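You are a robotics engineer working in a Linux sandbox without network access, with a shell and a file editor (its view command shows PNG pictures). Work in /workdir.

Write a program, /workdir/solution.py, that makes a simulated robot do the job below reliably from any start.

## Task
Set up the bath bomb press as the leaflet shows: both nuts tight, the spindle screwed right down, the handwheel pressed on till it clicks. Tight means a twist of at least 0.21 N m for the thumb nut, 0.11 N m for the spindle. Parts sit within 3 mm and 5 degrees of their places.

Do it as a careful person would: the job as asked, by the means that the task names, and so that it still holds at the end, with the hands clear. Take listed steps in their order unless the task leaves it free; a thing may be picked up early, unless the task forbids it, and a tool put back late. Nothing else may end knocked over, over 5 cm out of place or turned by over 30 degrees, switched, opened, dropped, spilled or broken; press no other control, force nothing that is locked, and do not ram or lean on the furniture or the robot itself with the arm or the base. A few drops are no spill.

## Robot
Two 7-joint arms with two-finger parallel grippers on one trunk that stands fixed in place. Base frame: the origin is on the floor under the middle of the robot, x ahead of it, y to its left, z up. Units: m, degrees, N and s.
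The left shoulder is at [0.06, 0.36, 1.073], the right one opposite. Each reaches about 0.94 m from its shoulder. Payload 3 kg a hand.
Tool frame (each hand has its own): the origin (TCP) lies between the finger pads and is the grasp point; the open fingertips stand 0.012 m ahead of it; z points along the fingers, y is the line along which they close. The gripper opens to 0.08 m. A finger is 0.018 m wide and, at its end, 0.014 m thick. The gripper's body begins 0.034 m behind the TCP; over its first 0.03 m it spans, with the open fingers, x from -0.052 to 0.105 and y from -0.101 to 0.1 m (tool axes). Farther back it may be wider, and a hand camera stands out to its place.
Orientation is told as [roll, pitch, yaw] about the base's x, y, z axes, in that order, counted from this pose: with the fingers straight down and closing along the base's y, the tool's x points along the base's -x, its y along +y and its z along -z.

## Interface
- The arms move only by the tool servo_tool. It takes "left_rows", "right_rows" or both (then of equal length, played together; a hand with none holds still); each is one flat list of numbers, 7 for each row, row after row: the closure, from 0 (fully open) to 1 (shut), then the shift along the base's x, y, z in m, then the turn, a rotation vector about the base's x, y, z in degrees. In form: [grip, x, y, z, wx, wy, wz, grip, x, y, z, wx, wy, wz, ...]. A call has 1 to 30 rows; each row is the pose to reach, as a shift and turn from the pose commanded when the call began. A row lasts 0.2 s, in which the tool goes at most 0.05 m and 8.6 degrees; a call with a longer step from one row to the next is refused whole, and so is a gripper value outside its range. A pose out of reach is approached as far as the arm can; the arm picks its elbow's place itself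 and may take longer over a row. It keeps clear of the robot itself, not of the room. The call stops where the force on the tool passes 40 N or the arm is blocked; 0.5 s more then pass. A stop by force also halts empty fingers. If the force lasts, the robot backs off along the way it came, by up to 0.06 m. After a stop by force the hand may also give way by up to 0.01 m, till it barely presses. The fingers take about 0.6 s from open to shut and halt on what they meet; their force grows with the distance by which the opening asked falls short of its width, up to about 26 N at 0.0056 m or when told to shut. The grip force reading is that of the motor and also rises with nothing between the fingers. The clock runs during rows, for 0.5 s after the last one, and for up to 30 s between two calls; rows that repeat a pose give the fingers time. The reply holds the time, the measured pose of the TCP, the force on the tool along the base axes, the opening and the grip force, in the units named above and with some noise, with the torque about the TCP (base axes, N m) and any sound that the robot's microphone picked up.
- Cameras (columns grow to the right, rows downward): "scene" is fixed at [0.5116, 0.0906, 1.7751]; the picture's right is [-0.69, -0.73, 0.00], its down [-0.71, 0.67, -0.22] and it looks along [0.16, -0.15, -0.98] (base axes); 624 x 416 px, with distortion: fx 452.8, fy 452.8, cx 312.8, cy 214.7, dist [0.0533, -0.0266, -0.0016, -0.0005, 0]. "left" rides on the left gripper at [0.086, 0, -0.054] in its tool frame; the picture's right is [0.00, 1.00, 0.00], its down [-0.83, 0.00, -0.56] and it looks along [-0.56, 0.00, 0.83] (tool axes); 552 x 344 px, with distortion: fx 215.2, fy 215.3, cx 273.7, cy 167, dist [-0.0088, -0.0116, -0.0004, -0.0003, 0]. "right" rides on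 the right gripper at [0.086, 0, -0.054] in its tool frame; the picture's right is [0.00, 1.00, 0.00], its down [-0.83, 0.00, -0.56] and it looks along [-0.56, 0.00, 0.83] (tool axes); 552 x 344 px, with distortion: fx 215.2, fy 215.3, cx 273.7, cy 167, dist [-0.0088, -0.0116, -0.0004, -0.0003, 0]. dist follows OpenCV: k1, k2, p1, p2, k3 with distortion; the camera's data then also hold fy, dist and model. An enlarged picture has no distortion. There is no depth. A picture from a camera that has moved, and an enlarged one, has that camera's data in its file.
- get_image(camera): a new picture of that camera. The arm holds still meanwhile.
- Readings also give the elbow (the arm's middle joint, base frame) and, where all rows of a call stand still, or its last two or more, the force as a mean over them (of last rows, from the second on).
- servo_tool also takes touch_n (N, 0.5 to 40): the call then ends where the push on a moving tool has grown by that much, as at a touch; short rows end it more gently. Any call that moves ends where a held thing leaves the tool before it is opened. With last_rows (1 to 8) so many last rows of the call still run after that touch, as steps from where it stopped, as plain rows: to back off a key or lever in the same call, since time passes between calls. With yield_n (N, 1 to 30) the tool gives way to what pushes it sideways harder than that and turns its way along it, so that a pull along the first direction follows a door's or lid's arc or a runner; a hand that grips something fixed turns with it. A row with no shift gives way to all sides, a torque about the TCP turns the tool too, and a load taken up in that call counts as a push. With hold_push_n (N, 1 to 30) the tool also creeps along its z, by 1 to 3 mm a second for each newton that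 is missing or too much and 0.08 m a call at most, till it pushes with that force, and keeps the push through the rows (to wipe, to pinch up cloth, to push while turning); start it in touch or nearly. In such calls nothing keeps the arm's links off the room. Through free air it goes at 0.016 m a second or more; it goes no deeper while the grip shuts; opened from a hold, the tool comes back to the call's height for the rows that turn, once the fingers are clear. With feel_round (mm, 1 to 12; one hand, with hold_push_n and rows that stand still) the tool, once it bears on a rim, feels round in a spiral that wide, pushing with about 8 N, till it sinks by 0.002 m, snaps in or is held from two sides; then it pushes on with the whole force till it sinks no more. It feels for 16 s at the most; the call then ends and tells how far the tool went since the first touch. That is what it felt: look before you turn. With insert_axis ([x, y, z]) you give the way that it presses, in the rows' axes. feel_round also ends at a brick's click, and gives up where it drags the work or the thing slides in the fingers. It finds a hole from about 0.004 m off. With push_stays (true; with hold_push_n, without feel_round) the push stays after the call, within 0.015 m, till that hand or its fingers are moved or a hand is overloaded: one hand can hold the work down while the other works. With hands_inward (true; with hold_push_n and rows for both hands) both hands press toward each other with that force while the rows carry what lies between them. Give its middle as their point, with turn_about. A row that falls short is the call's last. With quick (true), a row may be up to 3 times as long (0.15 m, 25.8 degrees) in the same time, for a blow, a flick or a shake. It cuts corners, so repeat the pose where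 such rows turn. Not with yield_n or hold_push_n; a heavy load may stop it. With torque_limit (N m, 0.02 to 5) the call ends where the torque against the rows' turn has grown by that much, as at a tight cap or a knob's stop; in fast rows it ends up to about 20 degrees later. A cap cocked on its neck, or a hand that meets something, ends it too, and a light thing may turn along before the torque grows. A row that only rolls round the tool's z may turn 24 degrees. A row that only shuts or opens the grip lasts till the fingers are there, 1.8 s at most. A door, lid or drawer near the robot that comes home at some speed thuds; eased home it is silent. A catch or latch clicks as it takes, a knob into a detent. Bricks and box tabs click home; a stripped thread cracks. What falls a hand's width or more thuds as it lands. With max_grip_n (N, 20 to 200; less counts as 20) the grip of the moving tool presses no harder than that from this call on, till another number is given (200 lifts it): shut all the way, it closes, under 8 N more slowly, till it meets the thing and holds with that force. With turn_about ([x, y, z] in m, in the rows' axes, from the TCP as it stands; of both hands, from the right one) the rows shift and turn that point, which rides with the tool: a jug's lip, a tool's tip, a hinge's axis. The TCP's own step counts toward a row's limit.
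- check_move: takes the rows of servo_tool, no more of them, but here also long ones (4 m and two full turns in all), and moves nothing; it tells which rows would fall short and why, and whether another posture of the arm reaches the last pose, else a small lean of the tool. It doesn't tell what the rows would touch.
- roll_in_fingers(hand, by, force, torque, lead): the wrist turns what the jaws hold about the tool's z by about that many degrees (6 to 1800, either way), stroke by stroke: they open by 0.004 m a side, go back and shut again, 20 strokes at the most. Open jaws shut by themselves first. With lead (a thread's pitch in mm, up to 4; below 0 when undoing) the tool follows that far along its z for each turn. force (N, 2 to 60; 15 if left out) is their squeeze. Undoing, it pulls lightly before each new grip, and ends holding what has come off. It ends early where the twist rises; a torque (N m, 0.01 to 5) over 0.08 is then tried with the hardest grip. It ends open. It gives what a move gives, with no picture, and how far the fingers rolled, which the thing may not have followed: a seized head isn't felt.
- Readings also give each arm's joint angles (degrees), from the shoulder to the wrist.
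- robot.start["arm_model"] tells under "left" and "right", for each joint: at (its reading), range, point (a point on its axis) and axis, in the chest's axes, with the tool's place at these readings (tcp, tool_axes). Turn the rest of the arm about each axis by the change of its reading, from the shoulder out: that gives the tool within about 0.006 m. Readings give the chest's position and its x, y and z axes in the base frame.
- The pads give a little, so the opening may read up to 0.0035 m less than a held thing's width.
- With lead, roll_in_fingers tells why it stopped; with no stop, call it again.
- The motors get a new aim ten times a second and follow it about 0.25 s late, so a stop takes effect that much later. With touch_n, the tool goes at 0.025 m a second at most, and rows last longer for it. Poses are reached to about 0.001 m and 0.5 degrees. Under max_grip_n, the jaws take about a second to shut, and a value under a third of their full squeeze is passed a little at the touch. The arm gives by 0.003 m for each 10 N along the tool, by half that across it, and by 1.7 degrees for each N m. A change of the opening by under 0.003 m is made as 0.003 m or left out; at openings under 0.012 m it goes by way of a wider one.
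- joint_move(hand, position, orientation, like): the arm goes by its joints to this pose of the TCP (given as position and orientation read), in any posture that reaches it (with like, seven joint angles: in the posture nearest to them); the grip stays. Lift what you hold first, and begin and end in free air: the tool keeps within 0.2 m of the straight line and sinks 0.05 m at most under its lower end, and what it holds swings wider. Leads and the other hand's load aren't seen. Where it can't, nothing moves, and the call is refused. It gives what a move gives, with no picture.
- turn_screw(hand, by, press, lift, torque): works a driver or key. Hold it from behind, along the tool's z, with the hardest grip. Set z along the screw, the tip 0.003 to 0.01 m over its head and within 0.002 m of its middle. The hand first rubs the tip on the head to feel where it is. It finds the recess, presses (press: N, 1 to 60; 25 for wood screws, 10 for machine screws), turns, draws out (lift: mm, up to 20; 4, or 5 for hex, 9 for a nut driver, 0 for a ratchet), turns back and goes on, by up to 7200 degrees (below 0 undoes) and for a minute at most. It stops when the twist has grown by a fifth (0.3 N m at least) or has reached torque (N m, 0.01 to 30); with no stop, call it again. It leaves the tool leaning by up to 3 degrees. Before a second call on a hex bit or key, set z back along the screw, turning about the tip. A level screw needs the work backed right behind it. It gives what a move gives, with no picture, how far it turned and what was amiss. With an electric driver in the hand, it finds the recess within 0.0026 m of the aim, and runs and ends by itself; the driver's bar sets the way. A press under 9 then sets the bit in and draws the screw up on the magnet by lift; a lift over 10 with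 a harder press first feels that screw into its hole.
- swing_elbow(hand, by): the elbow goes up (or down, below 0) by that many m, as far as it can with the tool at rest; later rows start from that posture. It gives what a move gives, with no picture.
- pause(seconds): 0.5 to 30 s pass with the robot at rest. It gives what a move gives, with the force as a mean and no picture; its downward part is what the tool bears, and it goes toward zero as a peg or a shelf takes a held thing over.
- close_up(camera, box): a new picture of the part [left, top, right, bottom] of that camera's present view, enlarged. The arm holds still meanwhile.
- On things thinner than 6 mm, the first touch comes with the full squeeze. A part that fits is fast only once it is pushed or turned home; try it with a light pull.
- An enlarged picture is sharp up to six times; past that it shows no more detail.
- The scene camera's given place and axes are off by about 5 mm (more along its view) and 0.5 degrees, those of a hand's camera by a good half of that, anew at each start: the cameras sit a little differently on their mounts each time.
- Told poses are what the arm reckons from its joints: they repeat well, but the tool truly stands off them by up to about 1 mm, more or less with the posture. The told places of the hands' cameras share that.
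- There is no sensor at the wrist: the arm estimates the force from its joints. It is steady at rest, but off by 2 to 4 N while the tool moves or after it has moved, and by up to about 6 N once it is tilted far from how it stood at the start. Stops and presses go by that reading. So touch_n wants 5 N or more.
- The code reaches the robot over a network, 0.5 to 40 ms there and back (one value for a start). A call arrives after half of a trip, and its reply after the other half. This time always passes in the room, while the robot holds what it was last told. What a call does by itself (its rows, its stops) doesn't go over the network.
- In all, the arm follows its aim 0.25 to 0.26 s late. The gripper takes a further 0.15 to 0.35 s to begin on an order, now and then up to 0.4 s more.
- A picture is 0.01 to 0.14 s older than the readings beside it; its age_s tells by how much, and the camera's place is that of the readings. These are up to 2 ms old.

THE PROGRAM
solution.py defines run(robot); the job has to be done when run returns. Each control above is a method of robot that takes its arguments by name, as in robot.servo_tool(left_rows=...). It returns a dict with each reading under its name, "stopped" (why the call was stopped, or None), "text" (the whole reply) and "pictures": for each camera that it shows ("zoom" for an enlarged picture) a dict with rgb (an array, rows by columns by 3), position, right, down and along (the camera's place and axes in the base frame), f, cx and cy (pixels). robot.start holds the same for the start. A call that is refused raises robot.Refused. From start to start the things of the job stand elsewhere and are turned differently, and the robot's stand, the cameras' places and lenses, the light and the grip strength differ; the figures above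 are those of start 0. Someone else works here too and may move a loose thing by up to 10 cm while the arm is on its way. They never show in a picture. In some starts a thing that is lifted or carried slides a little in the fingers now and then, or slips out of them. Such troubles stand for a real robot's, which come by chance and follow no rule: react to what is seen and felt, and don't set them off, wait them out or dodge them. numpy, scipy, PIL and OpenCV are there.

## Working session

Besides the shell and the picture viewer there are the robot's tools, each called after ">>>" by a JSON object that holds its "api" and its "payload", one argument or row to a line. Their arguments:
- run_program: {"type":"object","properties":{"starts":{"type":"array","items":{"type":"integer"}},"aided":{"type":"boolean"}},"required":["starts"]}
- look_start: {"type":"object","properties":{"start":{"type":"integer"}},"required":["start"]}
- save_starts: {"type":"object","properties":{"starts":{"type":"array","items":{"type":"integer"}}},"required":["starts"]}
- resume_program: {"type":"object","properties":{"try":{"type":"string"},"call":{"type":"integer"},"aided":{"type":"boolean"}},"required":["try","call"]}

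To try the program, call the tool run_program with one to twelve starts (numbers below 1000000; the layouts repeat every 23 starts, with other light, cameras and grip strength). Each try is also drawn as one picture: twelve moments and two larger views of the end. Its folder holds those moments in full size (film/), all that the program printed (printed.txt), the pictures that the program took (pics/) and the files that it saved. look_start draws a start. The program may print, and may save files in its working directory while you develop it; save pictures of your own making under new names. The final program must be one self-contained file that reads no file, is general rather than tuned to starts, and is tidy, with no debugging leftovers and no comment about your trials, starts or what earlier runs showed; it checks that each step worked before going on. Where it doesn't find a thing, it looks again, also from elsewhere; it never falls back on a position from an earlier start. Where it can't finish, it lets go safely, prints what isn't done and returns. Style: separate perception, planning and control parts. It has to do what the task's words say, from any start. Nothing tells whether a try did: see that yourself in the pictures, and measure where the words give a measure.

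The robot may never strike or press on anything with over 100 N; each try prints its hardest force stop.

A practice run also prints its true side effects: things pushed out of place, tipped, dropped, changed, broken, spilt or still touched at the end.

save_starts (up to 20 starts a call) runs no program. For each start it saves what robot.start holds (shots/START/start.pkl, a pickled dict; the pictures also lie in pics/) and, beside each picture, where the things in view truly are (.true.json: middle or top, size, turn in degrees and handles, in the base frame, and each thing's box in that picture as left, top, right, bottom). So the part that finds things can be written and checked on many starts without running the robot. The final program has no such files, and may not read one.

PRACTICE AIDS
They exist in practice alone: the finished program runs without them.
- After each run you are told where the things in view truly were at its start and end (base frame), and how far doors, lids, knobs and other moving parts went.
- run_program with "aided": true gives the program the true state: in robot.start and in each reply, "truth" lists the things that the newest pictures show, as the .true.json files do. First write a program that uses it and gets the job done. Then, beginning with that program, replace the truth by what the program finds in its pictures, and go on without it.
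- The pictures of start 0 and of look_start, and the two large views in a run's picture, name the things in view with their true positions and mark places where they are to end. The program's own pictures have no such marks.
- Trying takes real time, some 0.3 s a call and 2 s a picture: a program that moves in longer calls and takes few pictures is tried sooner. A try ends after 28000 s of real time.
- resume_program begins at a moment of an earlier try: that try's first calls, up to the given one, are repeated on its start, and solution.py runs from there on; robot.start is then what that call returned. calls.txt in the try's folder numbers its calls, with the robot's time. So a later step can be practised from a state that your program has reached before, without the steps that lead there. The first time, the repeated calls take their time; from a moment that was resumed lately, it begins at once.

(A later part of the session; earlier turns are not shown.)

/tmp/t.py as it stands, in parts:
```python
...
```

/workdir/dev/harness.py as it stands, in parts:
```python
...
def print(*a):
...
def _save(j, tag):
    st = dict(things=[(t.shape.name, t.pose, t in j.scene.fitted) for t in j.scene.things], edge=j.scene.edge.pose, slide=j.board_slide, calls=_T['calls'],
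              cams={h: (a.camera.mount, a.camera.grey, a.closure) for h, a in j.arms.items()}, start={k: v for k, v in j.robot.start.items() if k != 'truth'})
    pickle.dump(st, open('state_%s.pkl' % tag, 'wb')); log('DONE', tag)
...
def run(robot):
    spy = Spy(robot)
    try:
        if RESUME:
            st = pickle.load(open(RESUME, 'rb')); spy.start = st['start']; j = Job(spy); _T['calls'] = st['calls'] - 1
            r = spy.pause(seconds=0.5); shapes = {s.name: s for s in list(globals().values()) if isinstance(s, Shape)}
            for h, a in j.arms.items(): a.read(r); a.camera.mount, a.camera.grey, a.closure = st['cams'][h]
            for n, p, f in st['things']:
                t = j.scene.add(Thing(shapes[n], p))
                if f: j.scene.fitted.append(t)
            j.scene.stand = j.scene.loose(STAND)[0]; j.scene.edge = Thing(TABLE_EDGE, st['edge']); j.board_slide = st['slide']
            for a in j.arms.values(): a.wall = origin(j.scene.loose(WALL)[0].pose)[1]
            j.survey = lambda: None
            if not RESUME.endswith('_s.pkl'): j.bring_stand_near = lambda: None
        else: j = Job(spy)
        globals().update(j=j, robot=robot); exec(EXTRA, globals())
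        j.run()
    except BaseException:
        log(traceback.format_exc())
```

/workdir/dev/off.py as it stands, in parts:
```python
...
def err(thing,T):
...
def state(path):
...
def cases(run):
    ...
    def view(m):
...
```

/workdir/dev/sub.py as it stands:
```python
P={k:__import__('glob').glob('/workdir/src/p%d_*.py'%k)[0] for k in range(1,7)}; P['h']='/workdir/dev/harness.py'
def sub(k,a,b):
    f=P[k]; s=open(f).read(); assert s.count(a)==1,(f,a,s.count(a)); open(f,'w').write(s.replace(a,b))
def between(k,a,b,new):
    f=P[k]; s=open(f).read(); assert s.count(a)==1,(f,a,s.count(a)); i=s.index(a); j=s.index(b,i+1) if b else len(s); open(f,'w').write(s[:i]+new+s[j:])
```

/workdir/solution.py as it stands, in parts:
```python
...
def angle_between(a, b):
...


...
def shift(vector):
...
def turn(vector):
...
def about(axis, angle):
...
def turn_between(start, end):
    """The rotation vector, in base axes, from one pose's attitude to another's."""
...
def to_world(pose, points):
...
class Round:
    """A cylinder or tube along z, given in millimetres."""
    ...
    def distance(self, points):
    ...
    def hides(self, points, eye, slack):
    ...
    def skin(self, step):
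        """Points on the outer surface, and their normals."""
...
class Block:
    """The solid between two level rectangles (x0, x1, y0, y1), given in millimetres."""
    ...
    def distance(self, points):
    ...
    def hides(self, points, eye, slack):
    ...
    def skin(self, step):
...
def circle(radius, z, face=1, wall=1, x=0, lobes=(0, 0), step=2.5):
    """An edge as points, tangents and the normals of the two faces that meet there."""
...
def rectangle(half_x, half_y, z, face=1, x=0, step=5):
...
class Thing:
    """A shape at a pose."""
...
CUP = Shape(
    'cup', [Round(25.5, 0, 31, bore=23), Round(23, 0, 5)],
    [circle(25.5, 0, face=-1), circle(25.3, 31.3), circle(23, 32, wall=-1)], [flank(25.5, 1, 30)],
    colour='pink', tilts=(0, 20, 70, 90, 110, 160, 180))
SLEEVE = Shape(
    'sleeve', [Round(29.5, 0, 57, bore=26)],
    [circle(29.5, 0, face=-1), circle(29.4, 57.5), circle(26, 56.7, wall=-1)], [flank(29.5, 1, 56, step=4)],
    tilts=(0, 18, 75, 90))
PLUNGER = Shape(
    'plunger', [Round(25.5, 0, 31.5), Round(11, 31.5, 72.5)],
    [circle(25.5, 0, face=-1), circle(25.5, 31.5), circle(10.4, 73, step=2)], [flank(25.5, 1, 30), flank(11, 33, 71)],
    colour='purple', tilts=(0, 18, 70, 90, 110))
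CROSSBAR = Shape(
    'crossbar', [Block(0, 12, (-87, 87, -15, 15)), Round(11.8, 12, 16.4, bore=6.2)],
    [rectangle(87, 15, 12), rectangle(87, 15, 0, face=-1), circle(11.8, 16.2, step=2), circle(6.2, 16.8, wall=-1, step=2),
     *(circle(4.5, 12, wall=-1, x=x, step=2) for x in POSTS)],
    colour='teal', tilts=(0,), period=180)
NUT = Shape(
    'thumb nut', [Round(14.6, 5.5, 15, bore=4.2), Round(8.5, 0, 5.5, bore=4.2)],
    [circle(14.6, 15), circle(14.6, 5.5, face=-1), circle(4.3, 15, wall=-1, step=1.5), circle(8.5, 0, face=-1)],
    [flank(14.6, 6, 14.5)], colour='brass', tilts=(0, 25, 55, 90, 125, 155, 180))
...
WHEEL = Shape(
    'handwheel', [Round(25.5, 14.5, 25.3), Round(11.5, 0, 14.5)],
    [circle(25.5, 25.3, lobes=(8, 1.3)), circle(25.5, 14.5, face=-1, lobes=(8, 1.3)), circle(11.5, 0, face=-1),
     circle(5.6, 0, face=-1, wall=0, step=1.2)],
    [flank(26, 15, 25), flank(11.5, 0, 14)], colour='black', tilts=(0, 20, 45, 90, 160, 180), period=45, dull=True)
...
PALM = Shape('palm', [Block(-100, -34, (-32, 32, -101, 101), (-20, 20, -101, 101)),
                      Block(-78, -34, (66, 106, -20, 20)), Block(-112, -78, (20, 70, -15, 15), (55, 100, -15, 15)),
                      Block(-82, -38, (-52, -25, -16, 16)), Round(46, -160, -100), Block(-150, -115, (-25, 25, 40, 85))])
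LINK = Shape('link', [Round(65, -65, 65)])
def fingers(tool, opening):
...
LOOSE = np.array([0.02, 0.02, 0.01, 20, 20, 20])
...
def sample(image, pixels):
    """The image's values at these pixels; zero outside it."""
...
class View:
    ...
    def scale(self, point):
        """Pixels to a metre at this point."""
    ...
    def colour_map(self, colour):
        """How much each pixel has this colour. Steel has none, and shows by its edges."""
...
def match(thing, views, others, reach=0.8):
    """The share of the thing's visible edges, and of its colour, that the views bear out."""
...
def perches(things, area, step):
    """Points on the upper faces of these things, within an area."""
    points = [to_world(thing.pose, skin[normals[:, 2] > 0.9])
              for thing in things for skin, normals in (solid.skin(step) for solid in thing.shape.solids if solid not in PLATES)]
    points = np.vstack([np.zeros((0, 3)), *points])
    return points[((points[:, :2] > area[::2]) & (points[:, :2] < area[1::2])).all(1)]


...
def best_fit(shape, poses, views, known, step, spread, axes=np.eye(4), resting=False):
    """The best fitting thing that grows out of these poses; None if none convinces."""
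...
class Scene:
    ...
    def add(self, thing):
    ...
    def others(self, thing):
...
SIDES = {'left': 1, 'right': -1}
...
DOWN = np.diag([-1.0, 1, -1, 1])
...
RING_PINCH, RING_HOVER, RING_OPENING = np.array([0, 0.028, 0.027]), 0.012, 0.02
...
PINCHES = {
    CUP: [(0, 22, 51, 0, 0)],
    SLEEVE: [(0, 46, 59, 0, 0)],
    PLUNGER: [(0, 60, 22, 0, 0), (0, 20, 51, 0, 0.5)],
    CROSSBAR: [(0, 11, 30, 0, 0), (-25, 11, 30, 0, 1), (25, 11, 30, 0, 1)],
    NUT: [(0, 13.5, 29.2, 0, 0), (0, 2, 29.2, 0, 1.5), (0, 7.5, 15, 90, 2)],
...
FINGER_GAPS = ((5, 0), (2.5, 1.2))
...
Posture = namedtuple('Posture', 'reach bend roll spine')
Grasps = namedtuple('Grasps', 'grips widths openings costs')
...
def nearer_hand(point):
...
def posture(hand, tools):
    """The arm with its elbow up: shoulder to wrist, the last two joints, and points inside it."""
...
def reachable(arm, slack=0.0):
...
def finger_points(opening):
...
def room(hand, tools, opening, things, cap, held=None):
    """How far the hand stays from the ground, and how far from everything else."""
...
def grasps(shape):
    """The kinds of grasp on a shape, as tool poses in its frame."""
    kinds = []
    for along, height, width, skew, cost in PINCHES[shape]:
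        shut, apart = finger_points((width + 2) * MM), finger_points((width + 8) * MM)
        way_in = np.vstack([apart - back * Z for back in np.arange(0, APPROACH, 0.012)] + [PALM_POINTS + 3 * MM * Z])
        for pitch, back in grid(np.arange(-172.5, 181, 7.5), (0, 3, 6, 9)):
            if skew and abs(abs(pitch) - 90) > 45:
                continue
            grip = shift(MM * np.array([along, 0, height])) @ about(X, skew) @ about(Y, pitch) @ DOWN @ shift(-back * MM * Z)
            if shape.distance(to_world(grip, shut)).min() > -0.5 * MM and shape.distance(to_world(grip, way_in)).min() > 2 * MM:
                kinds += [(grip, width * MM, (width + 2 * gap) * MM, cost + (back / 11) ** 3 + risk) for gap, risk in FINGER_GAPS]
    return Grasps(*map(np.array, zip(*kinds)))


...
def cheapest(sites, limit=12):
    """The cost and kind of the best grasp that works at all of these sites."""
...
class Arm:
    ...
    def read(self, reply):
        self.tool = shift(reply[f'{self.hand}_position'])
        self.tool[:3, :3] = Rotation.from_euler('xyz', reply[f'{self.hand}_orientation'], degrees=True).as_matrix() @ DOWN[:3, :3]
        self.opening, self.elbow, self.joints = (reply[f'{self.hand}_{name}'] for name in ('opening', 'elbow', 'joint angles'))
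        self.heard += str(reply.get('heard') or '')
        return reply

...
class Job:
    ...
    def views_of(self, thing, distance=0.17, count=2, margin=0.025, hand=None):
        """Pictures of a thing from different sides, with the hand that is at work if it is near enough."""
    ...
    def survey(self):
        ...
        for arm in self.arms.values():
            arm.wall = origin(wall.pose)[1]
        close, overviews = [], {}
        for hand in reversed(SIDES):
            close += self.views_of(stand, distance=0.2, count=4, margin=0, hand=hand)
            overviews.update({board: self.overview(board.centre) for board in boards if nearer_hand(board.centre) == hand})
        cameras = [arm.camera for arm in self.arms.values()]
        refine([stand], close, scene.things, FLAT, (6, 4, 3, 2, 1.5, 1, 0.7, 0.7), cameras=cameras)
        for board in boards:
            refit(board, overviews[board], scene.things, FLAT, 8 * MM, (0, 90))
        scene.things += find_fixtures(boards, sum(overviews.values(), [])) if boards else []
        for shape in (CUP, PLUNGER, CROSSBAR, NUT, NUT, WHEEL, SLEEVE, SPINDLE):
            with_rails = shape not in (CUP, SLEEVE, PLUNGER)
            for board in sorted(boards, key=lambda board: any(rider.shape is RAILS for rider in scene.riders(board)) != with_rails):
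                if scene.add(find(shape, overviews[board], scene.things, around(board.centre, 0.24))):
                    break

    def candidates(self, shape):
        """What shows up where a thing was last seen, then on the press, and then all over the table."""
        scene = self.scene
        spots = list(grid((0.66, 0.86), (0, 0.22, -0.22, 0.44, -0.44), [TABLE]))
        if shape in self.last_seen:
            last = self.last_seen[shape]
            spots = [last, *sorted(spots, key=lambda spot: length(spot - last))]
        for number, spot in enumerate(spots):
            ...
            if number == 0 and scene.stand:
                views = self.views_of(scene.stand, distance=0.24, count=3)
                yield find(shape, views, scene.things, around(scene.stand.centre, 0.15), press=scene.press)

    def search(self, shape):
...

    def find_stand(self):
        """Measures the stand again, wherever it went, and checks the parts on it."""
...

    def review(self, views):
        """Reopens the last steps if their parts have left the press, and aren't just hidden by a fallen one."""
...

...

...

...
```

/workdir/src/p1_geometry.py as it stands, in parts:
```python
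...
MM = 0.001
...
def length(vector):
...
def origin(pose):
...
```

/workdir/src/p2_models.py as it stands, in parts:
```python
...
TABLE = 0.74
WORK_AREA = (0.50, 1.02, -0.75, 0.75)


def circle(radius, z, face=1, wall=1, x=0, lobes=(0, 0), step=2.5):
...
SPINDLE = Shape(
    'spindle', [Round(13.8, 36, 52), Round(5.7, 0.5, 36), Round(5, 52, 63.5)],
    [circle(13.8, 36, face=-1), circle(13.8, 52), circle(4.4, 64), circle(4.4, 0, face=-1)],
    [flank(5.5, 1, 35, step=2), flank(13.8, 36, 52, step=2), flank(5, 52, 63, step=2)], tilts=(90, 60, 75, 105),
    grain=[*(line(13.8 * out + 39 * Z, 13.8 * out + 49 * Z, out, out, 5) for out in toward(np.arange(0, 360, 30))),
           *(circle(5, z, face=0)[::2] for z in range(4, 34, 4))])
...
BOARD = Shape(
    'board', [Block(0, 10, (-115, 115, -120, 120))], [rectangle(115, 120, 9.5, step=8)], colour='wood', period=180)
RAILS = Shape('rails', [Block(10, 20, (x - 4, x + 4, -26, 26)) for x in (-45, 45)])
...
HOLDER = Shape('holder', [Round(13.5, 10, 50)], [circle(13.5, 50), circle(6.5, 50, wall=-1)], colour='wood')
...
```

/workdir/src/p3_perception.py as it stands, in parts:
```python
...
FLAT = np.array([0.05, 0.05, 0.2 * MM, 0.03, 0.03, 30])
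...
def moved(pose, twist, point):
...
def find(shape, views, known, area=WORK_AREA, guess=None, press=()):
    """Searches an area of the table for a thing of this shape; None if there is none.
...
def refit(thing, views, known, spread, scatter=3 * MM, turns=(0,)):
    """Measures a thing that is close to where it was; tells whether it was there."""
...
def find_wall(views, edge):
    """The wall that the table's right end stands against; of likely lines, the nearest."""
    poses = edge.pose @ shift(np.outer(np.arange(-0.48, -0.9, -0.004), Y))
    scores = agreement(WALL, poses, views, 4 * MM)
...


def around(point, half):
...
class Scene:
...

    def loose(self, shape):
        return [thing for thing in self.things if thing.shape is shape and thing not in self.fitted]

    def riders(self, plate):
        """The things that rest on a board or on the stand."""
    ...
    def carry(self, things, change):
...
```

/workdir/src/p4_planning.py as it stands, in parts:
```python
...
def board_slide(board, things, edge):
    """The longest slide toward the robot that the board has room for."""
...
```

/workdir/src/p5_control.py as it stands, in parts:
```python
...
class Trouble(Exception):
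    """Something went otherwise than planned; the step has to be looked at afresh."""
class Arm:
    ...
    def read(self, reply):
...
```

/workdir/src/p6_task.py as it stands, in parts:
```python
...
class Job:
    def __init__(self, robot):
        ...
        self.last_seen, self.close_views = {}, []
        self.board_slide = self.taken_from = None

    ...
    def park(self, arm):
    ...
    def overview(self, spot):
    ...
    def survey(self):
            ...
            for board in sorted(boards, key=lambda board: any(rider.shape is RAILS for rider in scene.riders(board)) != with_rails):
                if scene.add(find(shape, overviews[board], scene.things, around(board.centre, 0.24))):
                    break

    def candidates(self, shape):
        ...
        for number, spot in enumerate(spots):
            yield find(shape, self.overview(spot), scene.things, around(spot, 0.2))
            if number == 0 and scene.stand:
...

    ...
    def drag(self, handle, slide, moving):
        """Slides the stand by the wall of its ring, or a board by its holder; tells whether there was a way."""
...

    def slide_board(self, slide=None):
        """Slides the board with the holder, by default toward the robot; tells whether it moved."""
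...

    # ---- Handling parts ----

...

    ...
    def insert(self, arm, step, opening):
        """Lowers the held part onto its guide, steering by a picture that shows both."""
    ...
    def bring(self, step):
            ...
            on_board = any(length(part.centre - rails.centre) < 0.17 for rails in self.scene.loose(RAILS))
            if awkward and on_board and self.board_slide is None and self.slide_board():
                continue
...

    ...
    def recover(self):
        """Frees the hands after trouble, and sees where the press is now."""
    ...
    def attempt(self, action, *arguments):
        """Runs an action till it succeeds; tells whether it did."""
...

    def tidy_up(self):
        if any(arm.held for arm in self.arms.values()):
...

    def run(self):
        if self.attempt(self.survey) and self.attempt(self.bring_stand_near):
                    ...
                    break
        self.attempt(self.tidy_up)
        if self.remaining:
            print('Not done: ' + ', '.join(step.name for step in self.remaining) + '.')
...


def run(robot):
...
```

View /tmp/m.png

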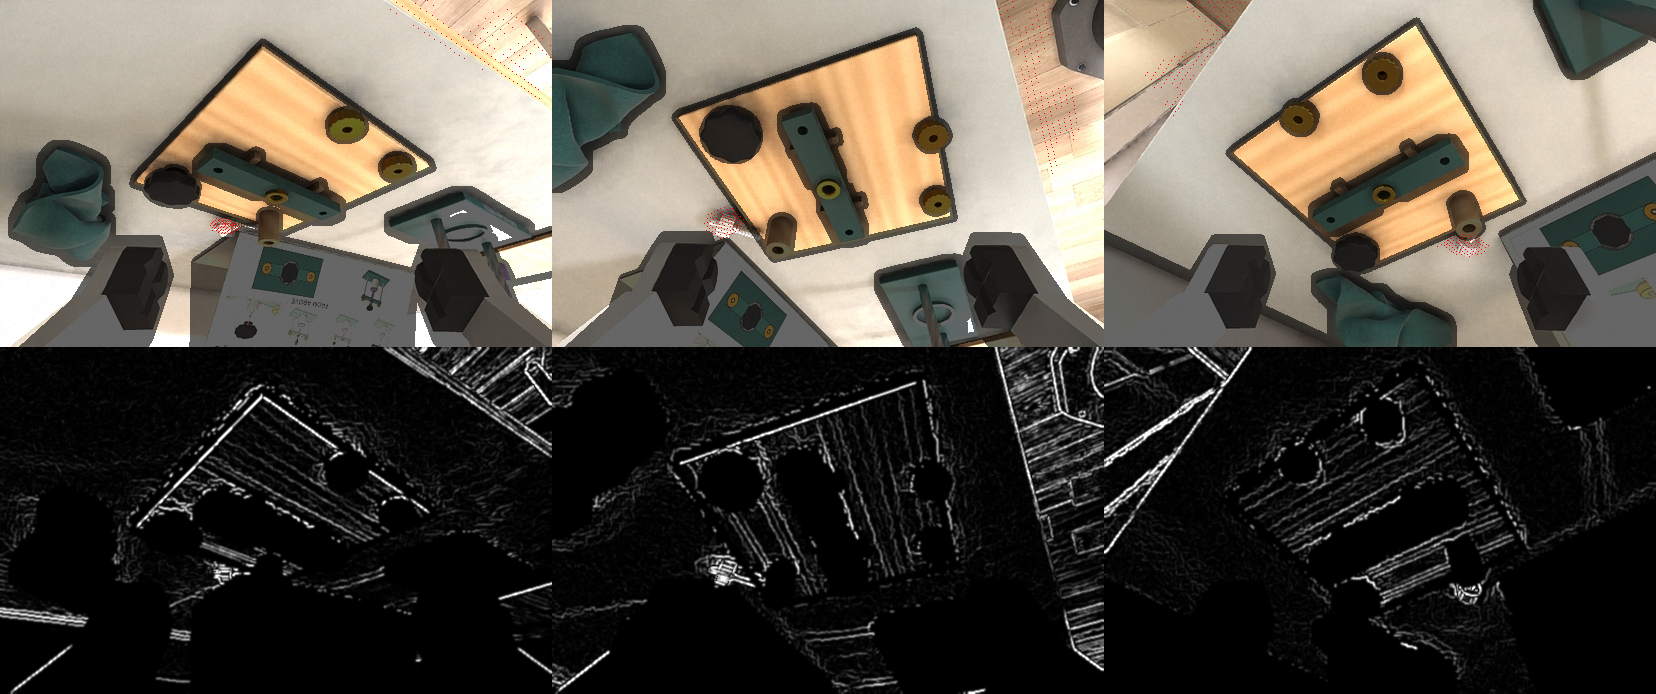

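```bash
cd /workdir && cat > /tmp/e6.py <<'EOF'
import sys; sys.path.insert(0,'dev')
from sub import *
sub(3,'''    def loose(self, shape):
''','''    def table_around(self, point, half):
        """An area round a point that ends at the table's edge."""
        near, *rest = around(point, half)
        return max(near, origin(self.edge.pose)[0]) if self.edge else near, *rest

    def loose(self, shape):
''')
sub(6,"scene.things, around(board.centre, 0.24))","scene.things, scene.table_around(board.centre, 0.24))")
sub(6,"scene.things, around(spot, 0.2))","scene.things, scene.table_around(spot, 0.2))")
between(6,"    def slide_board(self","    # ---- Handling parts",'''    def find_board(self, holder):
        """Measures the board with the holder again."""
        scene = self.scene
        board = min(scene.loose(BOARD), key=lambda board: length(board.centre - holder.centre))
        before, views = board.pose, self.overview(board.centre)
        if not refit(board, views, scene.things, FLAT, 8 * MM):
            raise Trouble('the board is not where it was')
        scene.carry([holder, *scene.loose(RAILS)], board.pose @ np.linalg.inv(before))
        return board

    def bring_board_near(self):
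        """Slides the board with the holder toward the robot; tells whether it moved."""
        scene = self.scene
        for holder in scene.loose(HOLDER):
            board = self.find_board(holder)
            home, slide = board.centre, board_slide(board, scene.things, scene.edge)
            if length(slide) > 0.01 and self.drag(holder, slide, [board, *scene.riders(board)]):
                self.board_home = home
                self.find_board(holder)
                return True
        return False

    def put_board_back(self):
        for holder in self.scene.loose(HOLDER) if self.board_home is not None else ():
            board = self.find_board(holder)
            slide = (self.board_home - board.centre) * (1, 1, 0)
            if length(slide) > 0.01 and not self.drag(holder, slide, [board, *self.scene.riders(board)]):
                raise Trouble('there is no way to slide the board back')
            self.board_home = None

''')
sub(6,"self.board_slide = self.taken_from = None","self.board_home = self.taken_from = None")
sub(6,"self.board_slide is None and self.slide_board():","self.board_home is None and self.bring_board_near():")
between(6,"    def tidy_up(self):","    def run(self):",'''    def withdraw(self):
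        if any(arm.held for arm in self.arms.values()):
            self.recover()
        for arm in self.arms.values():
            self.park(arm)

''')
sub(6,"        self.attempt(self.tidy_up)\n",'''        self.attempt(self.withdraw)
        if self.board_home is not None:
            self.attempt(self.put_board_back)
            self.attempt(self.withdraw)
''')
sub(6,'''        for holder in self.scene.loose(HOLDER) if self.board_home is not None else ():
            board = self.find_board(holder)
            slide = (self.board_home - board.centre) * (1, 1, 0)
            if length(slide) > 0.01 and not self.drag(holder, slide, [board, *self.scene.riders(board)]):
                raise Trouble('there is no way to slide the board back')
            self.board_home = None
''','''        holder = self.scene.loose(HOLDER)[0]
        for tolerance in (0.01, 0.02, 0.02):
            board = self.find_board(holder)
            slide = (self.board_home - board.centre) * (1, 1, 0)
            if length(slide) < tolerance:
                return
            if not self.drag(holder, slide, [board, *self.scene.riders(board)]):
                break
        raise Trouble('the board does not slide back')
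''')
sub('h',"slide=j.board_slide,","home=j.board_home,")
sub('h',"j.board_slide = st['slide']","j.board_home = st.get('home') if st.get('slide') is None else np.array([0.8022, -0.3939, 0.745])")
EOF
python /tmp/e6.py; cat > /tmp/u.py <<'EOF'
exec(open('/workdir/dev/off.py').read())
C=[c for c in cases('036_start3') if c['kind']=='find' and c['S'] is SPINDLE]
sc=state('/workdir/runs/036_start3/state_s.pkl'); print(origin(sc.edge.pose))
for c in C:
    a=list(c['args'][0]); a[0]=max(a[0],origin(sc.edge.pose)[0])
    r=find(SPINDLE,c['V'](),c['K'],a,*c['args'][1:]); print(c['o'],np.round(a,2),r and err(r,c['truth']))
EOF
python /tmp/u.py; for s in 1 10 11; do echo == $s; grep -v "in grown" runs/036_start$s/log.txt | grep -i "PRINT\|ELBOW\|JM\|REFUSED\|plan\|None\|False  *[a-z]" | grep -v "creep\|screw" | cut -c1-170; done
```

```text
[0.5984 0.     0.74  ]
106 [ 0.6   1.04 -0.63 -0.15] d0.7 t-1
117 [ 0.6   1.06 -0.06  0.42] None
313 [ 0.6   0.86 -0.2   0.2 ] None
324 [ 0.6   0.87 -0.22  0.08] None
335 [0.6  0.86 0.02 0.42] None
346 [ 0.6   0.86 -0.42 -0.02] None
357 [0.6  0.86 0.24 0.64] None
368 [ 0.6   0.86 -0.64 -0.24] None
379 [ 0.66  1.06 -0.2   0.2 ] None
390 [0.66 1.06 0.02 0.42] None
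401 [ 0.66  1.06 -0.42 -0.02] d0.6 t1
413 [ 0.9   0.98 -0.42 -0.34] d0.6 t0
437 [ 0.9   0.98 -0.42 -0.34] d1.1 t0
450 [ 0.75  0.83 -0.45 -0.37] d0.6 t0
== 1
    2/   1 #1   ELBOW [-0.0587, -0.3929, 1.3751] [0.4196, -0.3607, 1.1303] [9.8, -36.6, -8.3, 144.1, -5.1, 72.1, 4.6]
   53/  48 #37   ELBOW [-0.0582, -0.4101, 1.3743] [0.4194, -0.3602, 1.1294] [15.0, -37.1, -12.5, 144.1, -7.9, 72.5, 7.5]
  251/ 220 #135   plan cup left cost 0.8 lean 7 w51/61 final True
  300/ 268 #161   plan sleeve left cost 0.2 lean 17 w59/69 final True
  345/ 309 #187   plan plunger left cost 0.2 lean 7 w22/32 final True
  406/ 362 #222   plan crossbar right cost 0.1 lean 1 w30/40 final True
  447/ 412 #247   plan thumb nut left cost 0.3 lean 1 w29/39 final True
  749/ 774 #334   plan thumb nut right cost 0.2 lean 3 w29/39 final True
 1001/1167 #400   plan spindle None
 1048/1212 #423   plan spindle right cost 4.1 lean 17 w28/38 final True
 1327/1600 #493   plan handwheel right cost 0.0 lean 2 w54/64 final True
 1438/1717 #555   ELBOW [-0.056, -0.4251, 1.371] [0.4199, -0.3599, 1.1299] [19.4, -37.7, -16.2, 143.9, -10.1, 72.9, 9.3]
 1439/1718 #556 PRINT The press is set up.
== 10
   50/  46 #28   ELBOW [0.3429, -0.3989, 1.2309] [0.8068, -0.5113, 0.9746] [-4.7, 46.7, -11.1, 63.2, 8.7, 71.1, -105.4]
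  237/ 198 #118   plan cup left cost 0.8 lean 8 w51/61 final True
  288/ 246 #147   plan sleeve left cost 0.4 lean 13 w59/69 final True
  345/ 294 #176   JM [8.0, 42.64694842694771, 0, 70.9, 23.4, 47.4, 26.4] [32.3, 48.2, -16.8, 71.7, 1.0, 45.2, 36.8]
  352/ 301 #181   plan plunger left cost 1.8 lean 23 w22/32 final True
  410/ 350 #212   plan crossbar right cost 1.5 lean 1 w30/40 final True
  458/ 392 #238   ELBOW [0.2482, -0.4208, 1.333] [0.6294, -0.4613, 0.8676] [-23.6, 22.8, 13.5, 121.3, -8.7, 36.8, -64.3]
  459/ 394 #240   plan thumb nut right cost 0.1 lean 1 w29/39 final True
  746/ 771 #304   ELBOW [0.3279, -0.435, 1.243] [0.7761, -0.4322, 0.8763] [-21.6, 44.7, 20.3, 84.3, -17.7, 53.7, -131.3]
  747/ 773 #306   plan thumb nut right cost 0.1 lean 1 w29/39 final True
 1008/1177 #371   plan spindle right cost 1.1 lean 8 w28/38 final False
 1053/1213 #389   plan spindle right cost 2.5 lean 37 w28/38 final True
 1079/1237 #399   JM [22.5, 28.200784685593884, 0, 103.2, 47.8, 15.6, -52.0] [3.3, 31.1, 15.2, 100.8, 68.4, 24.9, -62.4]
 1332/1588 #455   plan handwheel right cost 1.3 lean 31 w54/64 final True
 1417/1677 #500 PRINT The press is set up.
== 11
   62/  55 #39   ELBOW [-0.0591, -0.3921, 1.375] [0.4193, -0.3603, 1.1299] [9.7, -36.6, -8.2, 144.1, -5.1, 72.1, 5.0]
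  152/ 138 #79   ELBOW [-0.056, -0.411, 1.3738] [0.4211, -0.3604, 1.1298] [15.3, -36.9, -12.9, 143.8, -7.8, 72.3, 7.6]
  166/ 147 #87   plan cup left cost 0.3 lean 1 w51/61 final True
  214/ 191 #114   plan sleeve left cost 0.4 lean 8 w59/69 final True
  263/ 236 #143   plan plunger left cost 2.5 lean 28 w22/32 final True
  330/ 291 #178   plan crossbar right cost 0.1 lean 1 w30/40 final True
  375/ 340 #206   plan thumb nut right cost 0.2 lean 8 w29/39 final True
  769/ 901 #284   plan thumb nut right cost 0.3 lean 3 w29/39 final True
 1018/1254 #349   plan spindle None
 1068/1297 #372   JM [-4.100000000000001, 51.55221219230636, 0, 64.2, 27.4, 44.6, 32.4] [22.0, 59.7, -17.6, 65.0, 1.5, 42.0, 43.6]
 1068/1317 #373   plan spindle right cost 2.4 lean 13 w11/21 final False
 1122/1361 #392   plan spindle right cost 3.4 lean 30 w28/38 final True
 1383/1707 #457   plan handwheel right cost 0.0 lean 2 w54/64 final True
 1504/1813 #523 PRINT The press is set up.
```

```bash
cd /workdir && cat > /tmp/e7.py <<'EOF'
import sys; sys.path.insert(0,'dev')
from sub import *
between(6,"    def find_stand(self):","    def review(",'''    def track_down(self, plate, load):
        """Searches round about for the stand or a board that has been moved with its load; returns the views."""
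        views = self.overview(plate.centre)
        found = find(plate.shape, views, [thing for thing in self.scene.others(plate) if thing not in load])
        if not found:
            raise Trouble(f'the {plate.shape.name} is not where it was')
        alike = found.pose @ about(Z, np.arange(0, 360, 90 if plate.shape is BOARD else 180))
        plate.pose = min(alike, key=lambda pose: length(turn_between(plate.pose, pose)))
        return views

    def find_stand(self):
        """Measures the stand again, wherever it went, and checks the parts on it."""
        scene, stand = self.scene, self.scene.stand
        before, views = stand.pose, self.views_of(stand, distance=0.22, margin=0.01)
        if not refit(stand, views, scene.things, FLAT, 8 * MM, (0, -6, 6)) or match(stand, views, scene.things).edges < 0.6:
            views = self.track_down(stand, scene.fitted)
        scene.carry(scene.fitted, stand.pose @ np.linalg.inv(before))
        self.review(views)

    def find_board(self, holder):
        """Measures the board with the holder again, and returns it."""
        scene = self.scene
        board = min(scene.loose(BOARD), key=lambda board: length(board.centre - holder.centre))
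        before, load = board.pose, scene.riders(board)
        if not refit(board, self.overview(board.centre), scene.things, FLAT, 8 * MM):
            self.track_down(board, load)
        scene.carry(load, board.pose @ np.linalg.inv(before))
        return board

''')
s=open(P[6]).read(); i=s.rindex("    def find_board(self, holder):"); j=s.index("    def bring_board_near"); open(P[6],'w').write(s[:i]+s[j:])
EOF
python /tmp/e7.py; ./build final; python -m pyflakes solution.py 2>&1 | head; awk 'length>120' solution.py | wc -l;  awk 'length>130' solution.py | wc -l; cat src/p1*.py; python - <<'EOF'
import re,ast,collections
s=open('/workdir/solution.py').read(); t=ast.parse(s)
names=set()
for n in ast.walk(t):
    if isinstance(n,(ast.FunctionDef,ast.ClassDef)): names.add(n.name)
    elif isinstance(n,ast.Name) and isinstance(n.ctx,ast.Store): names.add(n.id)
    elif isinstance(n,ast.Attribute) and isinstance(n.ctx,ast.Store): names.add(n.attr)
    elif isinstance(n,ast.arg): names.add(n.arg)
print([n for n in names if len(re.findall(r'\b'+n+r'\b',s))<2])
EOF
```

```text
python3.13: No module named pyflakes
26
2
"""Assembles the bath bomb press.

The parts are found by fitting their edges to pictures from the hand cameras. Grasps
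and paths are planned against a model of the hands, the arms and everything found.
Each step is checked by touch and by sight before the next one begins.
"""
import contextlib
import copy
import functools
from collections import namedtuple

import cv2
import numpy as np
from scipy.spatial.transform import Rotation

# ======================================================================================
# Geometry: metres and degrees; a pose is a 4 x 4 matrix, or a stack of them
# ======================================================================================

MM = 0.001
X, Y, Z = np.eye(3)


def length(vector):
    return np.linalg.norm(vector, axis=-1)


def unit(vector):
    return vector / (length(vector)[..., None] + 1e-12)


def dot(a, b):
    return (a * b).sum(-1)


def heading(vector):
    return np.degrees(np.arctan2(vector[..., 1], vector[..., 0]))


def toward(angle):
    """The level unit vector with this heading."""
    angle = np.radians(angle)
    return np.stack([np.cos(angle), np.sin(angle), np.zeros_like(angle)], -1)


def angle_between(a, b):
    return np.degrees(np.arctan2(length(np.cross(a, b)), dot(a, b)))


def swing(a, b):
    """The shortest rotation vector that takes direction a to direction b."""
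    return unit(np.cross(a, b)) * angle_between(a, b)[..., None]


def shift(vector):
    vector = np.asarray(vector, float)
    pose = np.tile(np.eye(4), vector.shape[:-1] + (1, 1))
    pose[..., :3, 3] = vector
    return pose


def turn(vector):
    vector = np.asarray(vector, float)
    matrices = Rotation.from_rotvec(vector.reshape(-1, 3), degrees=True).as_matrix()
    pose = shift(np.zeros_like(vector))
    pose[..., :3, :3] = matrices.reshape(vector.shape + (3,))
    return pose


def about(axis, angle):
    return turn(np.multiply.outer(angle, axis))


def turn_in_place(pose, vector, point=None):
    point = origin(pose) if point is None else point
    return shift(point) @ turn(vector) @ shift(-point) @ pose


def turn_between(start, end):
    """The rotation vector, in base axes, from one pose's attitude to another's."""
    return Rotation.from_matrix(end[..., :3, :3] @ start[:3, :3].T).as_rotvec(degrees=True)


def origin(pose):
    return pose[..., :3, 3]


def axis_of(pose, index=2):
    return pose[..., :3, index]


def to_world(pose, points):
    if pose.ndim == 2:
        return points @ pose[:3, :3].T + pose[:3, 3]
    return points @ np.swapaxes(pose[..., :3, :3], -1, -2) + pose[..., None, :3, 3]


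def to_local(pose, points):
    return (points - pose[:3, 3]) @ pose[:3, :3]


def relative(base, pose):
    return np.linalg.inv(base) @ pose


def spaced(start, end, step):
    """The middles of equal pieces, at most a step long, between two values."""
    count = max(1, int(np.ceil(abs(end - start) / step)))
    return start + (end - start) * (np.arange(count) + 0.5) / count


def grid(*values):
    return np.stack(np.meshgrid(*values, indexing='ij'), -1).reshape(-1, len(values))


class Round:
    """A cylinder or tube along z, given in millimetres."""

    def __init__(self, radius, low, high, bore=0, x=0):
        self.radius, self.low, self.high, self.bore = np.array([radius, low, high, bore]) * MM
        self.foot = x * MM * X
        self.corners = MM * grid((x - radius, x + radius), (-radius, radius), (low, high))

    def distance(self, points):
        out = length((points - self.foot)[..., :2])
        side = np.maximum(out - self.radius, self.bore - out if self.bore else -1)
        end = np.maximum(self.low - points[..., 2], points[..., 2] - self.high)
        inside = np.minimum(np.maximum(side, end), 0)
        return np.hypot(np.maximum(side, 0), np.maximum(end, 0)) + inside

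    def hides(self, points, eye, slack):
        start, ray = points - self.foot, eye - points + 1e-9

        def within(radius):
            a, b = dot(ray[:, :2], ray[:, :2]), dot(start[:, :2], ray[:, :2])
            root = np.sqrt(np.maximum(b * b - a * (dot(start[:, :2], start[:, :2]) - radius ** 2), 0))
            return (-b - root) / a, (-b + root) / a

        ends = (np.array([[self.low + slack], [self.high - slack]]) - start[:, 2]) / ray[:, 2]
        enter, leave = within(self.radius - slack)
        enter = np.maximum(np.maximum(enter, ends.min(0)), 0)
        leave = np.minimum(np.minimum(leave, ends.max(0)), 1)
        if not self.bore:
            return enter < leave
        into_bore, out_of_bore = within(self.bore + slack)
        return (enter < leave) & ((enter < into_bore) | (leave > out_of_bore))

    def skin(self, step):
        """Points on the outer surface, and their normals."""
        rings = [(self.radius, z, 0) for z in (self.low, *spaced(self.low, self.high, step), self.high)]
        for radius in spaced(self.bore, self.radius, step):
            rings += [(radius, self.low, -1), (radius, self.high, 1)]
        points, normals = [], []
        for radius, z, face in rings:
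            out = toward(spaced(0, 360, min(60, np.degrees(step / radius))))
            points.append(self.foot + radius * out + z * Z)
            normals.append(np.tile(face * Z, (len(out), 1)) if face else out)
        return np.vstack(points), np.vstack(normals)


class Block:
    """The solid between two level rectangles (x0, x1, y0, y1), given in millimetres."""

    def __init__(self, low, high, bottom, top=None):
        corners = MM * np.array([[(x0, y0, z), (x1, y0, z), (x1, y1, z), (x0, y1, z)]
                                 for z, (x0, x1, y0, y1) in ((low, bottom), (high, top or bottom))])
        sides = [[corners[0, k - 1], corners[0, k], corners[1, k], corners[1, k - 1]] for k in range(4)]
        self.corners = corners.reshape(-1, 3)
        self.faces = np.array(sides + [corners[0, ::-1], corners[1]])
        self.normals = unit(np.cross(self.faces[:, 2] - self.faces[:, 0], self.faces[:, 3] - self.faces[:, 1]))
        self.levels = dot(self.normals, self.faces[:, 0])

    def distance(self, points):
        return (points @ self.normals.T - self.levels).max(-1)

    def hides(self, points, eye, slack):
        rate = (eye - points) @ self.normals.T + 1e-12
        crossing = (self.levels - slack - points @ self.normals.T) / rate
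        enter = np.where(rate < 0, crossing, 0).max(1)
        return np.maximum(enter, 0) < np.minimum(np.where(rate > 0, crossing, 1).min(1), 1)

    def skin(self, step):
        points, normals = [], []
        for (a, b, c, d), normal in zip(self.faces, self.normals):
            counts = 1 + np.ceil(np.array([length(b - a), length(d - a)]) / step).astype(int)
            u, v = grid(*(np.linspace(0, 1, count) for count in counts)).T[..., None]
            points.append((a + u * (b - a)) * (1 - v) + (d + u * (c - d)) * v)
            normals.append(np.tile(normal, (len(u), 1)))
        return np.vstack(points), np.vstack(normals)


[]
```

```bash
cd /workdir && awk 'length>120 {print FILENAME":"FNR": "$0}' src/*.py | sed 's/src\///'
```

```text
p2_models.py:124:     [rectangle(87, 15, 12), rectangle(87, 15, 0, face=-1), circle(11.8, 16.2, step=2), circle(6.2, 16.8, wall=-1, step=2),
p2_models.py:160:                       Block(-82, -38, (-52, -25, -16, 16)), Round(46, -160, -100), Block(-150, -115, (-25, 25, 40, 85))])
p3_perception.py:152:             profile = profile + cv2.remap(self.image, spots, None, cv2.INTER_LINEAR, borderMode=cv2.BORDER_REPLICATE) / 3
p3_perception.py:205:                 slope[:, k] = np.stack([seen.gradients, np.cross(seen.points - thing.centre, seen.gradients)], 1) @ basis
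p3_perception.py:244:             colour, glare, heed = (sample(layer, pixels)[0] for layer in (view.colour_map(thing.shape.colour), view.glare, view.heeded))
p3_perception.py:316:               for thing in things for skin, normals in (solid.skin(step) for solid in thing.shape.solids if solid not in PLATES)]
p3_perception.py:334:         cue = cv2.GaussianBlur(view.colour_map(shape.colour), (0, 0), min(shape.radius / 4, 0.01) * view.scale(middles.mean(0)))
p3_perception.py:373:         twists = random.normal(size=(len(poses), 50, 6)) * free * 0.7 * np.repeat([size, np.degrees(size / shape.radius)], 3)
p3_perception.py:451:     found = poses and best_fit(shape, poses, views, known, step, LOOSE if shape.tilts else FLAT, resting=bool(shape.tilts))
p4_planning.py:65:     spine = np.stack([joint, wrist, bulge, wrist - 0.1 * forearm, bulge - 0.1 * forearm, wrist - 0.2 * forearm, elbow], -2)
p4_planning.py:141:     return [*fingers(tool, opening), Thing(PALM, tool), *(Thing(LINK, shift(point)) for point in posture(hand, tool).spine)]
p4_planning.py:174:         return reachable(posture(hand, tools), slack=1) & (np.min(room(hand, tools, opening, things, 0.02, held), 0) > 0.018)
p4_planning.py:217:         scores[k] = -2 * np.mean(np.any([np.zeros(len(points)), *(other.hides(points, eyes[k]) for other in others)], 0))
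p4_planning.py:243:             grip = shift(MM * np.array([along, 0, height])) @ about(X, skew) @ about(Y, pitch) @ DOWN @ shift(-back * MM * Z)
p4_planning.py:244:             if shape.distance(to_world(grip, shut)).min() > -0.5 * MM and shape.distance(to_world(grip, way_in)).min() > 2 * MM:
p4_planning.py:245:                 kinds += [(grip, width * MM, (width + 2 * gap) * MM, cost + (back / 11) ** 3 + risk) for gap, risk in FINGER_GAPS]
p4_planning.py:280:                 self.costs[chosen] += np.where((ground > 1.5 * MM) & (beside > 1.5 * MM), 0 if back else tightness, np.inf)
p4_planning.py:344:         return min((cheapest([first[hand], second[hand]], limit) + (hand,) for hand in SIDES), key=lambda option: option[0])
p4_planning.py:422:         grips = shift(np.outer(side, RING_PINCH * Y) + (RING_PINCH + RING_HOVER) * Z) @ about(X, cant) @ about(Y, pitch) @ DOWN
p5_control.py:30:         self.tool[:3, :3] = Rotation.from_euler('xyz', reply[f'{self.hand}_orientation'], degrees=True).as_matrix() @ DOWN[:3, :3]
p5_control.py:31:         self.opening, self.elbow, self.joints = (reply[f'{self.hand}_{name}'] for name in ('opening', 'elbow', 'joint angles'))
p6_task.py:89:             overviews.update({board: self.overview(board.centre) for board in boards if nearer_hand(board.centre) == hand})
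p6_task.py:97:             for board in sorted(boards, key=lambda board: any(rider.shape is RAILS for rider in scene.riders(board)) != with_rails):
p6_task.py:160:         if not refit(stand, views, scene.things, FLAT, 8 * MM, (0, -6, 6)) or match(stand, views, scene.things).edges < 0.6:
p6_task.py:185:             if lost and scene.add(find(shape, views, scene.things, around(scene.stand.centre, 0.15), press=scene.press)):
p6_task.py:221:         hand = nearer_hand(np.mean([thing.centre for thing in scene.loose(NUT) + scene.loose(SPINDLE) or [scene.stand]], 0))
```

```bash
cd /workdir && cp -r src /tmp/src_before_wrap && cat > /tmp/e8.py <<'EOF'
import sys; sys.path.insert(0,'dev')
from sub import *
sub(2,"""    [rectangle(87, 15, 12), rectangle(87, 15, 0, face=-1), circle(11.8, 16.2, step=2), circle(6.2, 16.8, wall=-1, step=2),
     *(circle""","""    [rectangle(87, 15, 12), rectangle(87, 15, 0, face=-1), circle(11.8, 16.2, step=2),
     circle(6.2, 16.8, wall=-1, step=2), *(circle""")
sub(2,"Round(46, -160, -100), Block(-150","Round(46, -160, -100),\n                      Block(-150")
sub(3,"profile = profile + cv2.remap(self.image, spots, None, cv2.INTER_LINEAR, borderMode=cv2.BORDER_REPLICATE) / 3","profile += cv2.remap(self.image, spots, None, cv2.INTER_LINEAR, borderMode=cv2.BORDER_REPLICATE) / 3")
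sub(3,"                slope[:, k] = np.stack([seen.gradients, np.cross(seen.points - thing.centre, seen.gradients)], 1) @ basis\n","                lever = np.cross(seen.points - thing.centre, seen.gradients)\n                slope[:, k] = np.stack([seen.gradients, lever], 1) @ basis\n")
sub(3,"            colour, glare, heed = (sample(layer, pixels)[0] for layer in (view.colour_map(thing.shape.colour), view.glare, view.heeded))\n","            layers = view.colour_map(thing.shape.colour), view.glare, view.heeded\n            colour, glare, heed = (sample(layer, pixels)[0] for layer in layers)\n")
sub(3,"""    points = [to_world(thing.pose, skin[normals[:, 2] > 0.9])
              for thing in things for skin, normals in""","""    points = [to_world(thing.pose, skin[normals[:, 2] > 0.9]) for thing in things
              for skin, normals in""")
sub(3,"        cue = cv2.GaussianBlur(view.colour_map(shape.colour), (0, 0), min(shape.radius / 4, 0.01) * view.scale(middles.mean(0)))\n","        blur = min(shape.radius / 4, 0.01) * view.scale(middles.mean(0))\n        cue = cv2.GaussianBlur(view.colour_map(shape.colour), (0, 0), blur)\n")
sub(3,"        twists = random.normal(size=(len(poses), 50, 6)) * free * 0.7 * np.repeat([size, np.degrees(size / shape.radius)], 3)\n","        sizes = np.repeat([size, np.degrees(size / shape.radius)], 3)\n        twists = random.normal(size=(len(poses), 50, 6)) * free * 0.7 * sizes\n")
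sub(3,"    found = poses and best_fit(shape, poses, views, known, step, LOOSE if shape.tilts else FLAT, resting=bool(shape.tilts))\n","    spread = LOOSE if shape.tilts else FLAT\n    found = poses and best_fit(shape, poses, views, known, step, spread, resting=bool(shape.tilts))\n")
sub(4,"    spine = np.stack([joint, wrist, bulge, wrist - 0.1 * forearm, bulge - 0.1 * forearm, wrist - 0.2 * forearm, elbow], -2)\n    return Posture(reach, angle_between(forearm, ahead), (roll + 225) % 360 - 225, spine)","    spine = [joint, wrist, bulge, wrist - 0.1 * forearm, bulge - 0.1 * forearm, wrist - 0.2 * forearm, elbow]\n    return Posture(reach, angle_between(forearm, ahead), (roll + 225) % 360 - 225, np.stack(spine, -2))")
sub(4,"    return [*fingers(tool, opening), Thing(PALM, tool), *(Thing(LINK, shift(point)) for point in posture(hand, tool).spine)]","    links = [Thing(LINK, shift(point)) for point in posture(hand, tool).spine]\n    return [*fingers(tool, opening), Thing(PALM, tool), *links]")
sub(4,"        return reachable(posture(hand, tools), slack=1) & (np.min(room(hand, tools, opening, things, 0.02, held), 0) > 0.018)","        gaps = np.min(room(hand, tools, opening, things, 0.02, held), 0)\n        return reachable(posture(hand, tools), slack=1) & (gaps > 0.018)")
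sub(4,"        scores[k] = -2 * np.mean(np.any([np.zeros(len(points)), *(other.hides(points, eyes[k]) for other in others)], 0))","        hidden = [np.zeros(len(points)), *(other.hides(points, eyes[k]) for other in others)]\n        scores[k] = -2 * np.any(hidden, 0).mean()")
between(4,"            grip = shift(MM * np.array([along, 0, height]))","    return Grasps(*map",'''            grip = pinch @ about(Y, pitch) @ DOWN @ shift(-back * MM * Z)
            gripping, coming = (shape.distance(to_world(grip, points)).min() for points in (shut, way_in))
            if gripping > -0.5 * MM and coming > 2 * MM:
                kinds += [(grip, width * MM, (width + 2 * gap) * MM, cost + (back / 11) ** 3 + risk)
                          for gap, risk in FINGER_GAPS]
''')
sub(4,"        shut, apart = finger_points(","        pinch = shift(MM * np.array([along, 0, height])) @ about(X, skew)\n        shut, apart = finger_points(")
sub(4,"np.where((ground > 1.5 * MM) & (beside > 1.5 * MM), 0 if","np.where(np.minimum(ground, beside) > 1.5 * MM, 0 if")
sub(4,"        return min((cheapest([first[hand], second[hand]], limit) + (hand,) for hand in SIDES), key=lambda option: option[0])","        options = [(*cheapest([first[hand], second[hand]], limit), hand) for hand in SIDES]\n        return min(options, key=lambda option: option[0])")
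sub(4,"        grips = shift(np.outer(side, RING_PINCH * Y) + (RING_PINCH + RING_HOVER) * Z) @ about(X, cant) @ about(Y, pitch) @ DOWN\n","        pinches = shift(np.outer(side, RING_PINCH * Y) + (RING_PINCH + RING_HOVER) * Z)\n        grips = pinches @ about(X, cant) @ about(Y, pitch) @ DOWN\n")
between(5,"        self.tool = shift(reply[f'{self.hand}_position'])","        self.heard +=",'''        names = 'position', 'orientation', 'opening', 'elbow', 'joint angles'
        position, angles, self.opening, self.elbow, self.joints = (reply[f'{self.hand}_{name}'] for name in names)
        self.tool = shift(position) @ turn(Rotation.from_euler('xyz', angles, degrees=True).as_rotvec(degrees=True)) @ DOWN
''')
sub(5,"        self.tool = shift(position) @ turn(Rotation.from_euler('xyz', angles, degrees=True).as_rotvec(degrees=True)) @ DOWN\n","        roll, pitch, yaw = angles\n        self.tool = shift(position) @ about(Z, yaw) @ about(Y, pitch) @ about(X, roll) @ DOWN\n")
sub(6,"            overviews.update({board: self.overview(board.centre) for board in boards if nearer_hand(board.centre) == hand})\n","            for board in boards:\n                if nearer_hand(board.centre) == hand:\n                    overviews[board] = self.overview(board.centre)\n")
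between(6,"        for shape in (CUP, PLUNGER, CROSSBAR, NUT","    def candidates(",'''        boards.sort(key=lambda board: any(rider.shape is RAILS for rider in scene.riders(board)))
        for shape in (CUP, PLUNGER, CROSSBAR, NUT, NUT, WHEEL, SLEEVE, SPINDLE):
            for board in boards if shape in (CUP, SLEEVE, PLUNGER) else reversed(boards):
                if scene.add(find(shape, overviews[board], scene.things, scene.table_around(board.centre, 0.24))):
                    break

''')
sub(6,"        if not refit(stand, views, scene.things, FLAT, 8 * MM, (0, -6, 6)) or match(stand, views, scene.things).edges < 0.6:\n","        there = refit(stand, views, scene.things, FLAT, 8 * MM, (0, -6, 6))\n        if not there or match(stand, views, scene.things).edges < 0.6:\n")
sub(6,"            if lost and scene.add(find(shape, views, scene.things, around(scene.stand.centre, 0.15), press=scene.press)):\n","            if lost and scene.add(self.find_on_press(shape, views)):\n")
sub(6,"""                views = self.views_of(scene.stand, distance=0.24, count=3)
                yield find(shape, views, scene.things, around(scene.stand.centre, 0.15), press=scene.press)
""","""                yield self.find_on_press(shape, self.views_of(scene.stand, distance=0.24, count=3))

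    def find_on_press(self, shape, views):
        return find(shape, views, self.scene.things, around(self.scene.stand.centre, 0.15), press=self.scene.press)
""")
sub(6,"        hand = nearer_hand(np.mean([thing.centre for thing in scene.loose(NUT) + scene.loose(SPINDLE) or [scene.stand]], 0))\n","        screws = scene.loose(NUT) + scene.loose(SPINDLE)\n        hand = nearer_hand(np.mean([thing.centre for thing in screws or [scene.stand]], 0))\n")
EOF
python /tmp/e8.py; ./build final; awk 'length>120' solution.py; python - <<'EOF'
exec(open('/workdir/dev/off.py').read())
a=[12.,-33.,71.]
print(np.abs((about(Z,a[2])@about(Y,a[1])@about(X,a[0]))[:3,:3]-Rotation.from_euler('xyz',a,degrees=True).as_matrix()).max())
import hashlib
print({s.name:len(grasps(s).costs) for s in PINCHES})
for f in sorted(glob.glob('/tmp/src_before_wrap/p[1-4]_*.py')): exec(open(f).read())
print({s.name:len(grasps(s).costs) for s in PINCHES})
EOF
grep -n "wall" src/p5*.py src/p6*.py; python /tmp/t.py 035_start9
```

```text
2.220446049250313e-16
{'cup': 344, 'sleeve': 192, 'plunger': 468, 'crossbar': 380, 'thumb nut': 976, 'spindle': 1842, 'handwheel': 976, 'holder': 342}
{'cup': 344, 'sleeve': 192, 'plunger': 468, 'crossbar': 380, 'thumb nut': 976, 'spindle': 1842, 'handwheel': 976, 'holder': 342}
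src/p5_control.py:22:        self.wall = -0.53
src/p5_control.py:51:        return self.elbow[1] - self.wall - ELBOW_ROOM
src/p5_control.py:93:        """Follows poses through free air; the nearer the elbow is to the wall, the sooner it is set right."""
src/p6_task.py:83:        wall = scene.add(find_wall(bare, scene.edge))
src/p6_task.py:85:            arm.wall = origin(wall.pose)[1]
src/p6_task.py:198:        """Slides the stand by the wall of its ring, or a board by its holder; tells whether there was a way."""
035_start9 100 spindle 3 d2.4 t4 94 3s 
035_start9 249 spindle 2 d0.8 t-1 89 1s 
035_start9 257 spindle 2 d1.3 t-0 90 1s 
```

```bash
cd /workdir && cat > /tmp/e9.py <<'EOF'
import sys; sys.path.insert(0,'dev')
from sub import *
sub(2,"WORK_AREA = (0.50, 1.02, -0.75, 0.75)\n","WORK_AREA = (0.50, 1.02, -0.75, 0.75)\nNEAREST_WALL = -0.5\n")
sub(3,"np.arange(-0.48, -0.9, -0.004)","np.arange(NEAREST_WALL, -0.9, -0.004)")
sub(5,"self.wall = -0.53","self.wall = NEAREST_WALL")
EOF
python /tmp/e9.py; ./build RESUME=/workdir/runs/036_start3/state_8.pkl
```

```text
(no output)
```

>>> {"api": "resume_program", "payload": {
  "try": "036_start3",
  "call": 581,
  "aided": true
}}

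```text
start 3: the program ran to its end; ended at 1711 s after 29 calls; force stops 0; side effects: none; picture: runs/037_start3/film.png
truly, at the start (base frame, m): press stand middle [0.794, -0.083, 0.822], turned -97.0 degrees; pink mold cup middle [0.668, 0.08, 0.756], turned -132.0 degrees; mold sleeve middle [0.76, 0.216, 0.779], turned 150.0 degrees; purple plunger middle [0.881, 0.125, 0.787], turned -90.0 degrees; crossbar middle [0.802, -0.394, 0.768], turned -100.0 degrees; thumb nut middle [0.712, -0.308, 0.757], turned -120.0 degrees; thumb nut middle [0.688, -0.393, 0.757], turned -33.0 degrees; spindle middle [0.942, -0.38, 0.755], turned 39.0 degrees; black handwheel middle [0.852, -0.492, 0.763], turned -57.0 degrees
truly, at the end (base frame, m): press stand middle [0.718, -0.068, 0.822], turned -96.0 degrees; pink mold cup middle [0.717, -0.067, 0.77], turned -135.0 degrees; mold sleeve middle [0.718, -0.066, 0.789], turned 125.0 degrees; purple plunger middle [0.718, -0.066, 0.823], turned -147.0 degrees; crossbar middle [0.718, -0.067, 0.883], turned -96.0 degrees; thumb nut middle [0.726, 0.004, 0.894], turned -148.0 degrees; thumb nut middle [0.71, -0.139, 0.894], turned -58.0 degrees; spindle middle [0.718, -0.067, 0.892], turned -178.0 degrees; black handwheel middle [0.718, -0.067, 0.926], turned -14.0 degrees
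The press is set up.
```

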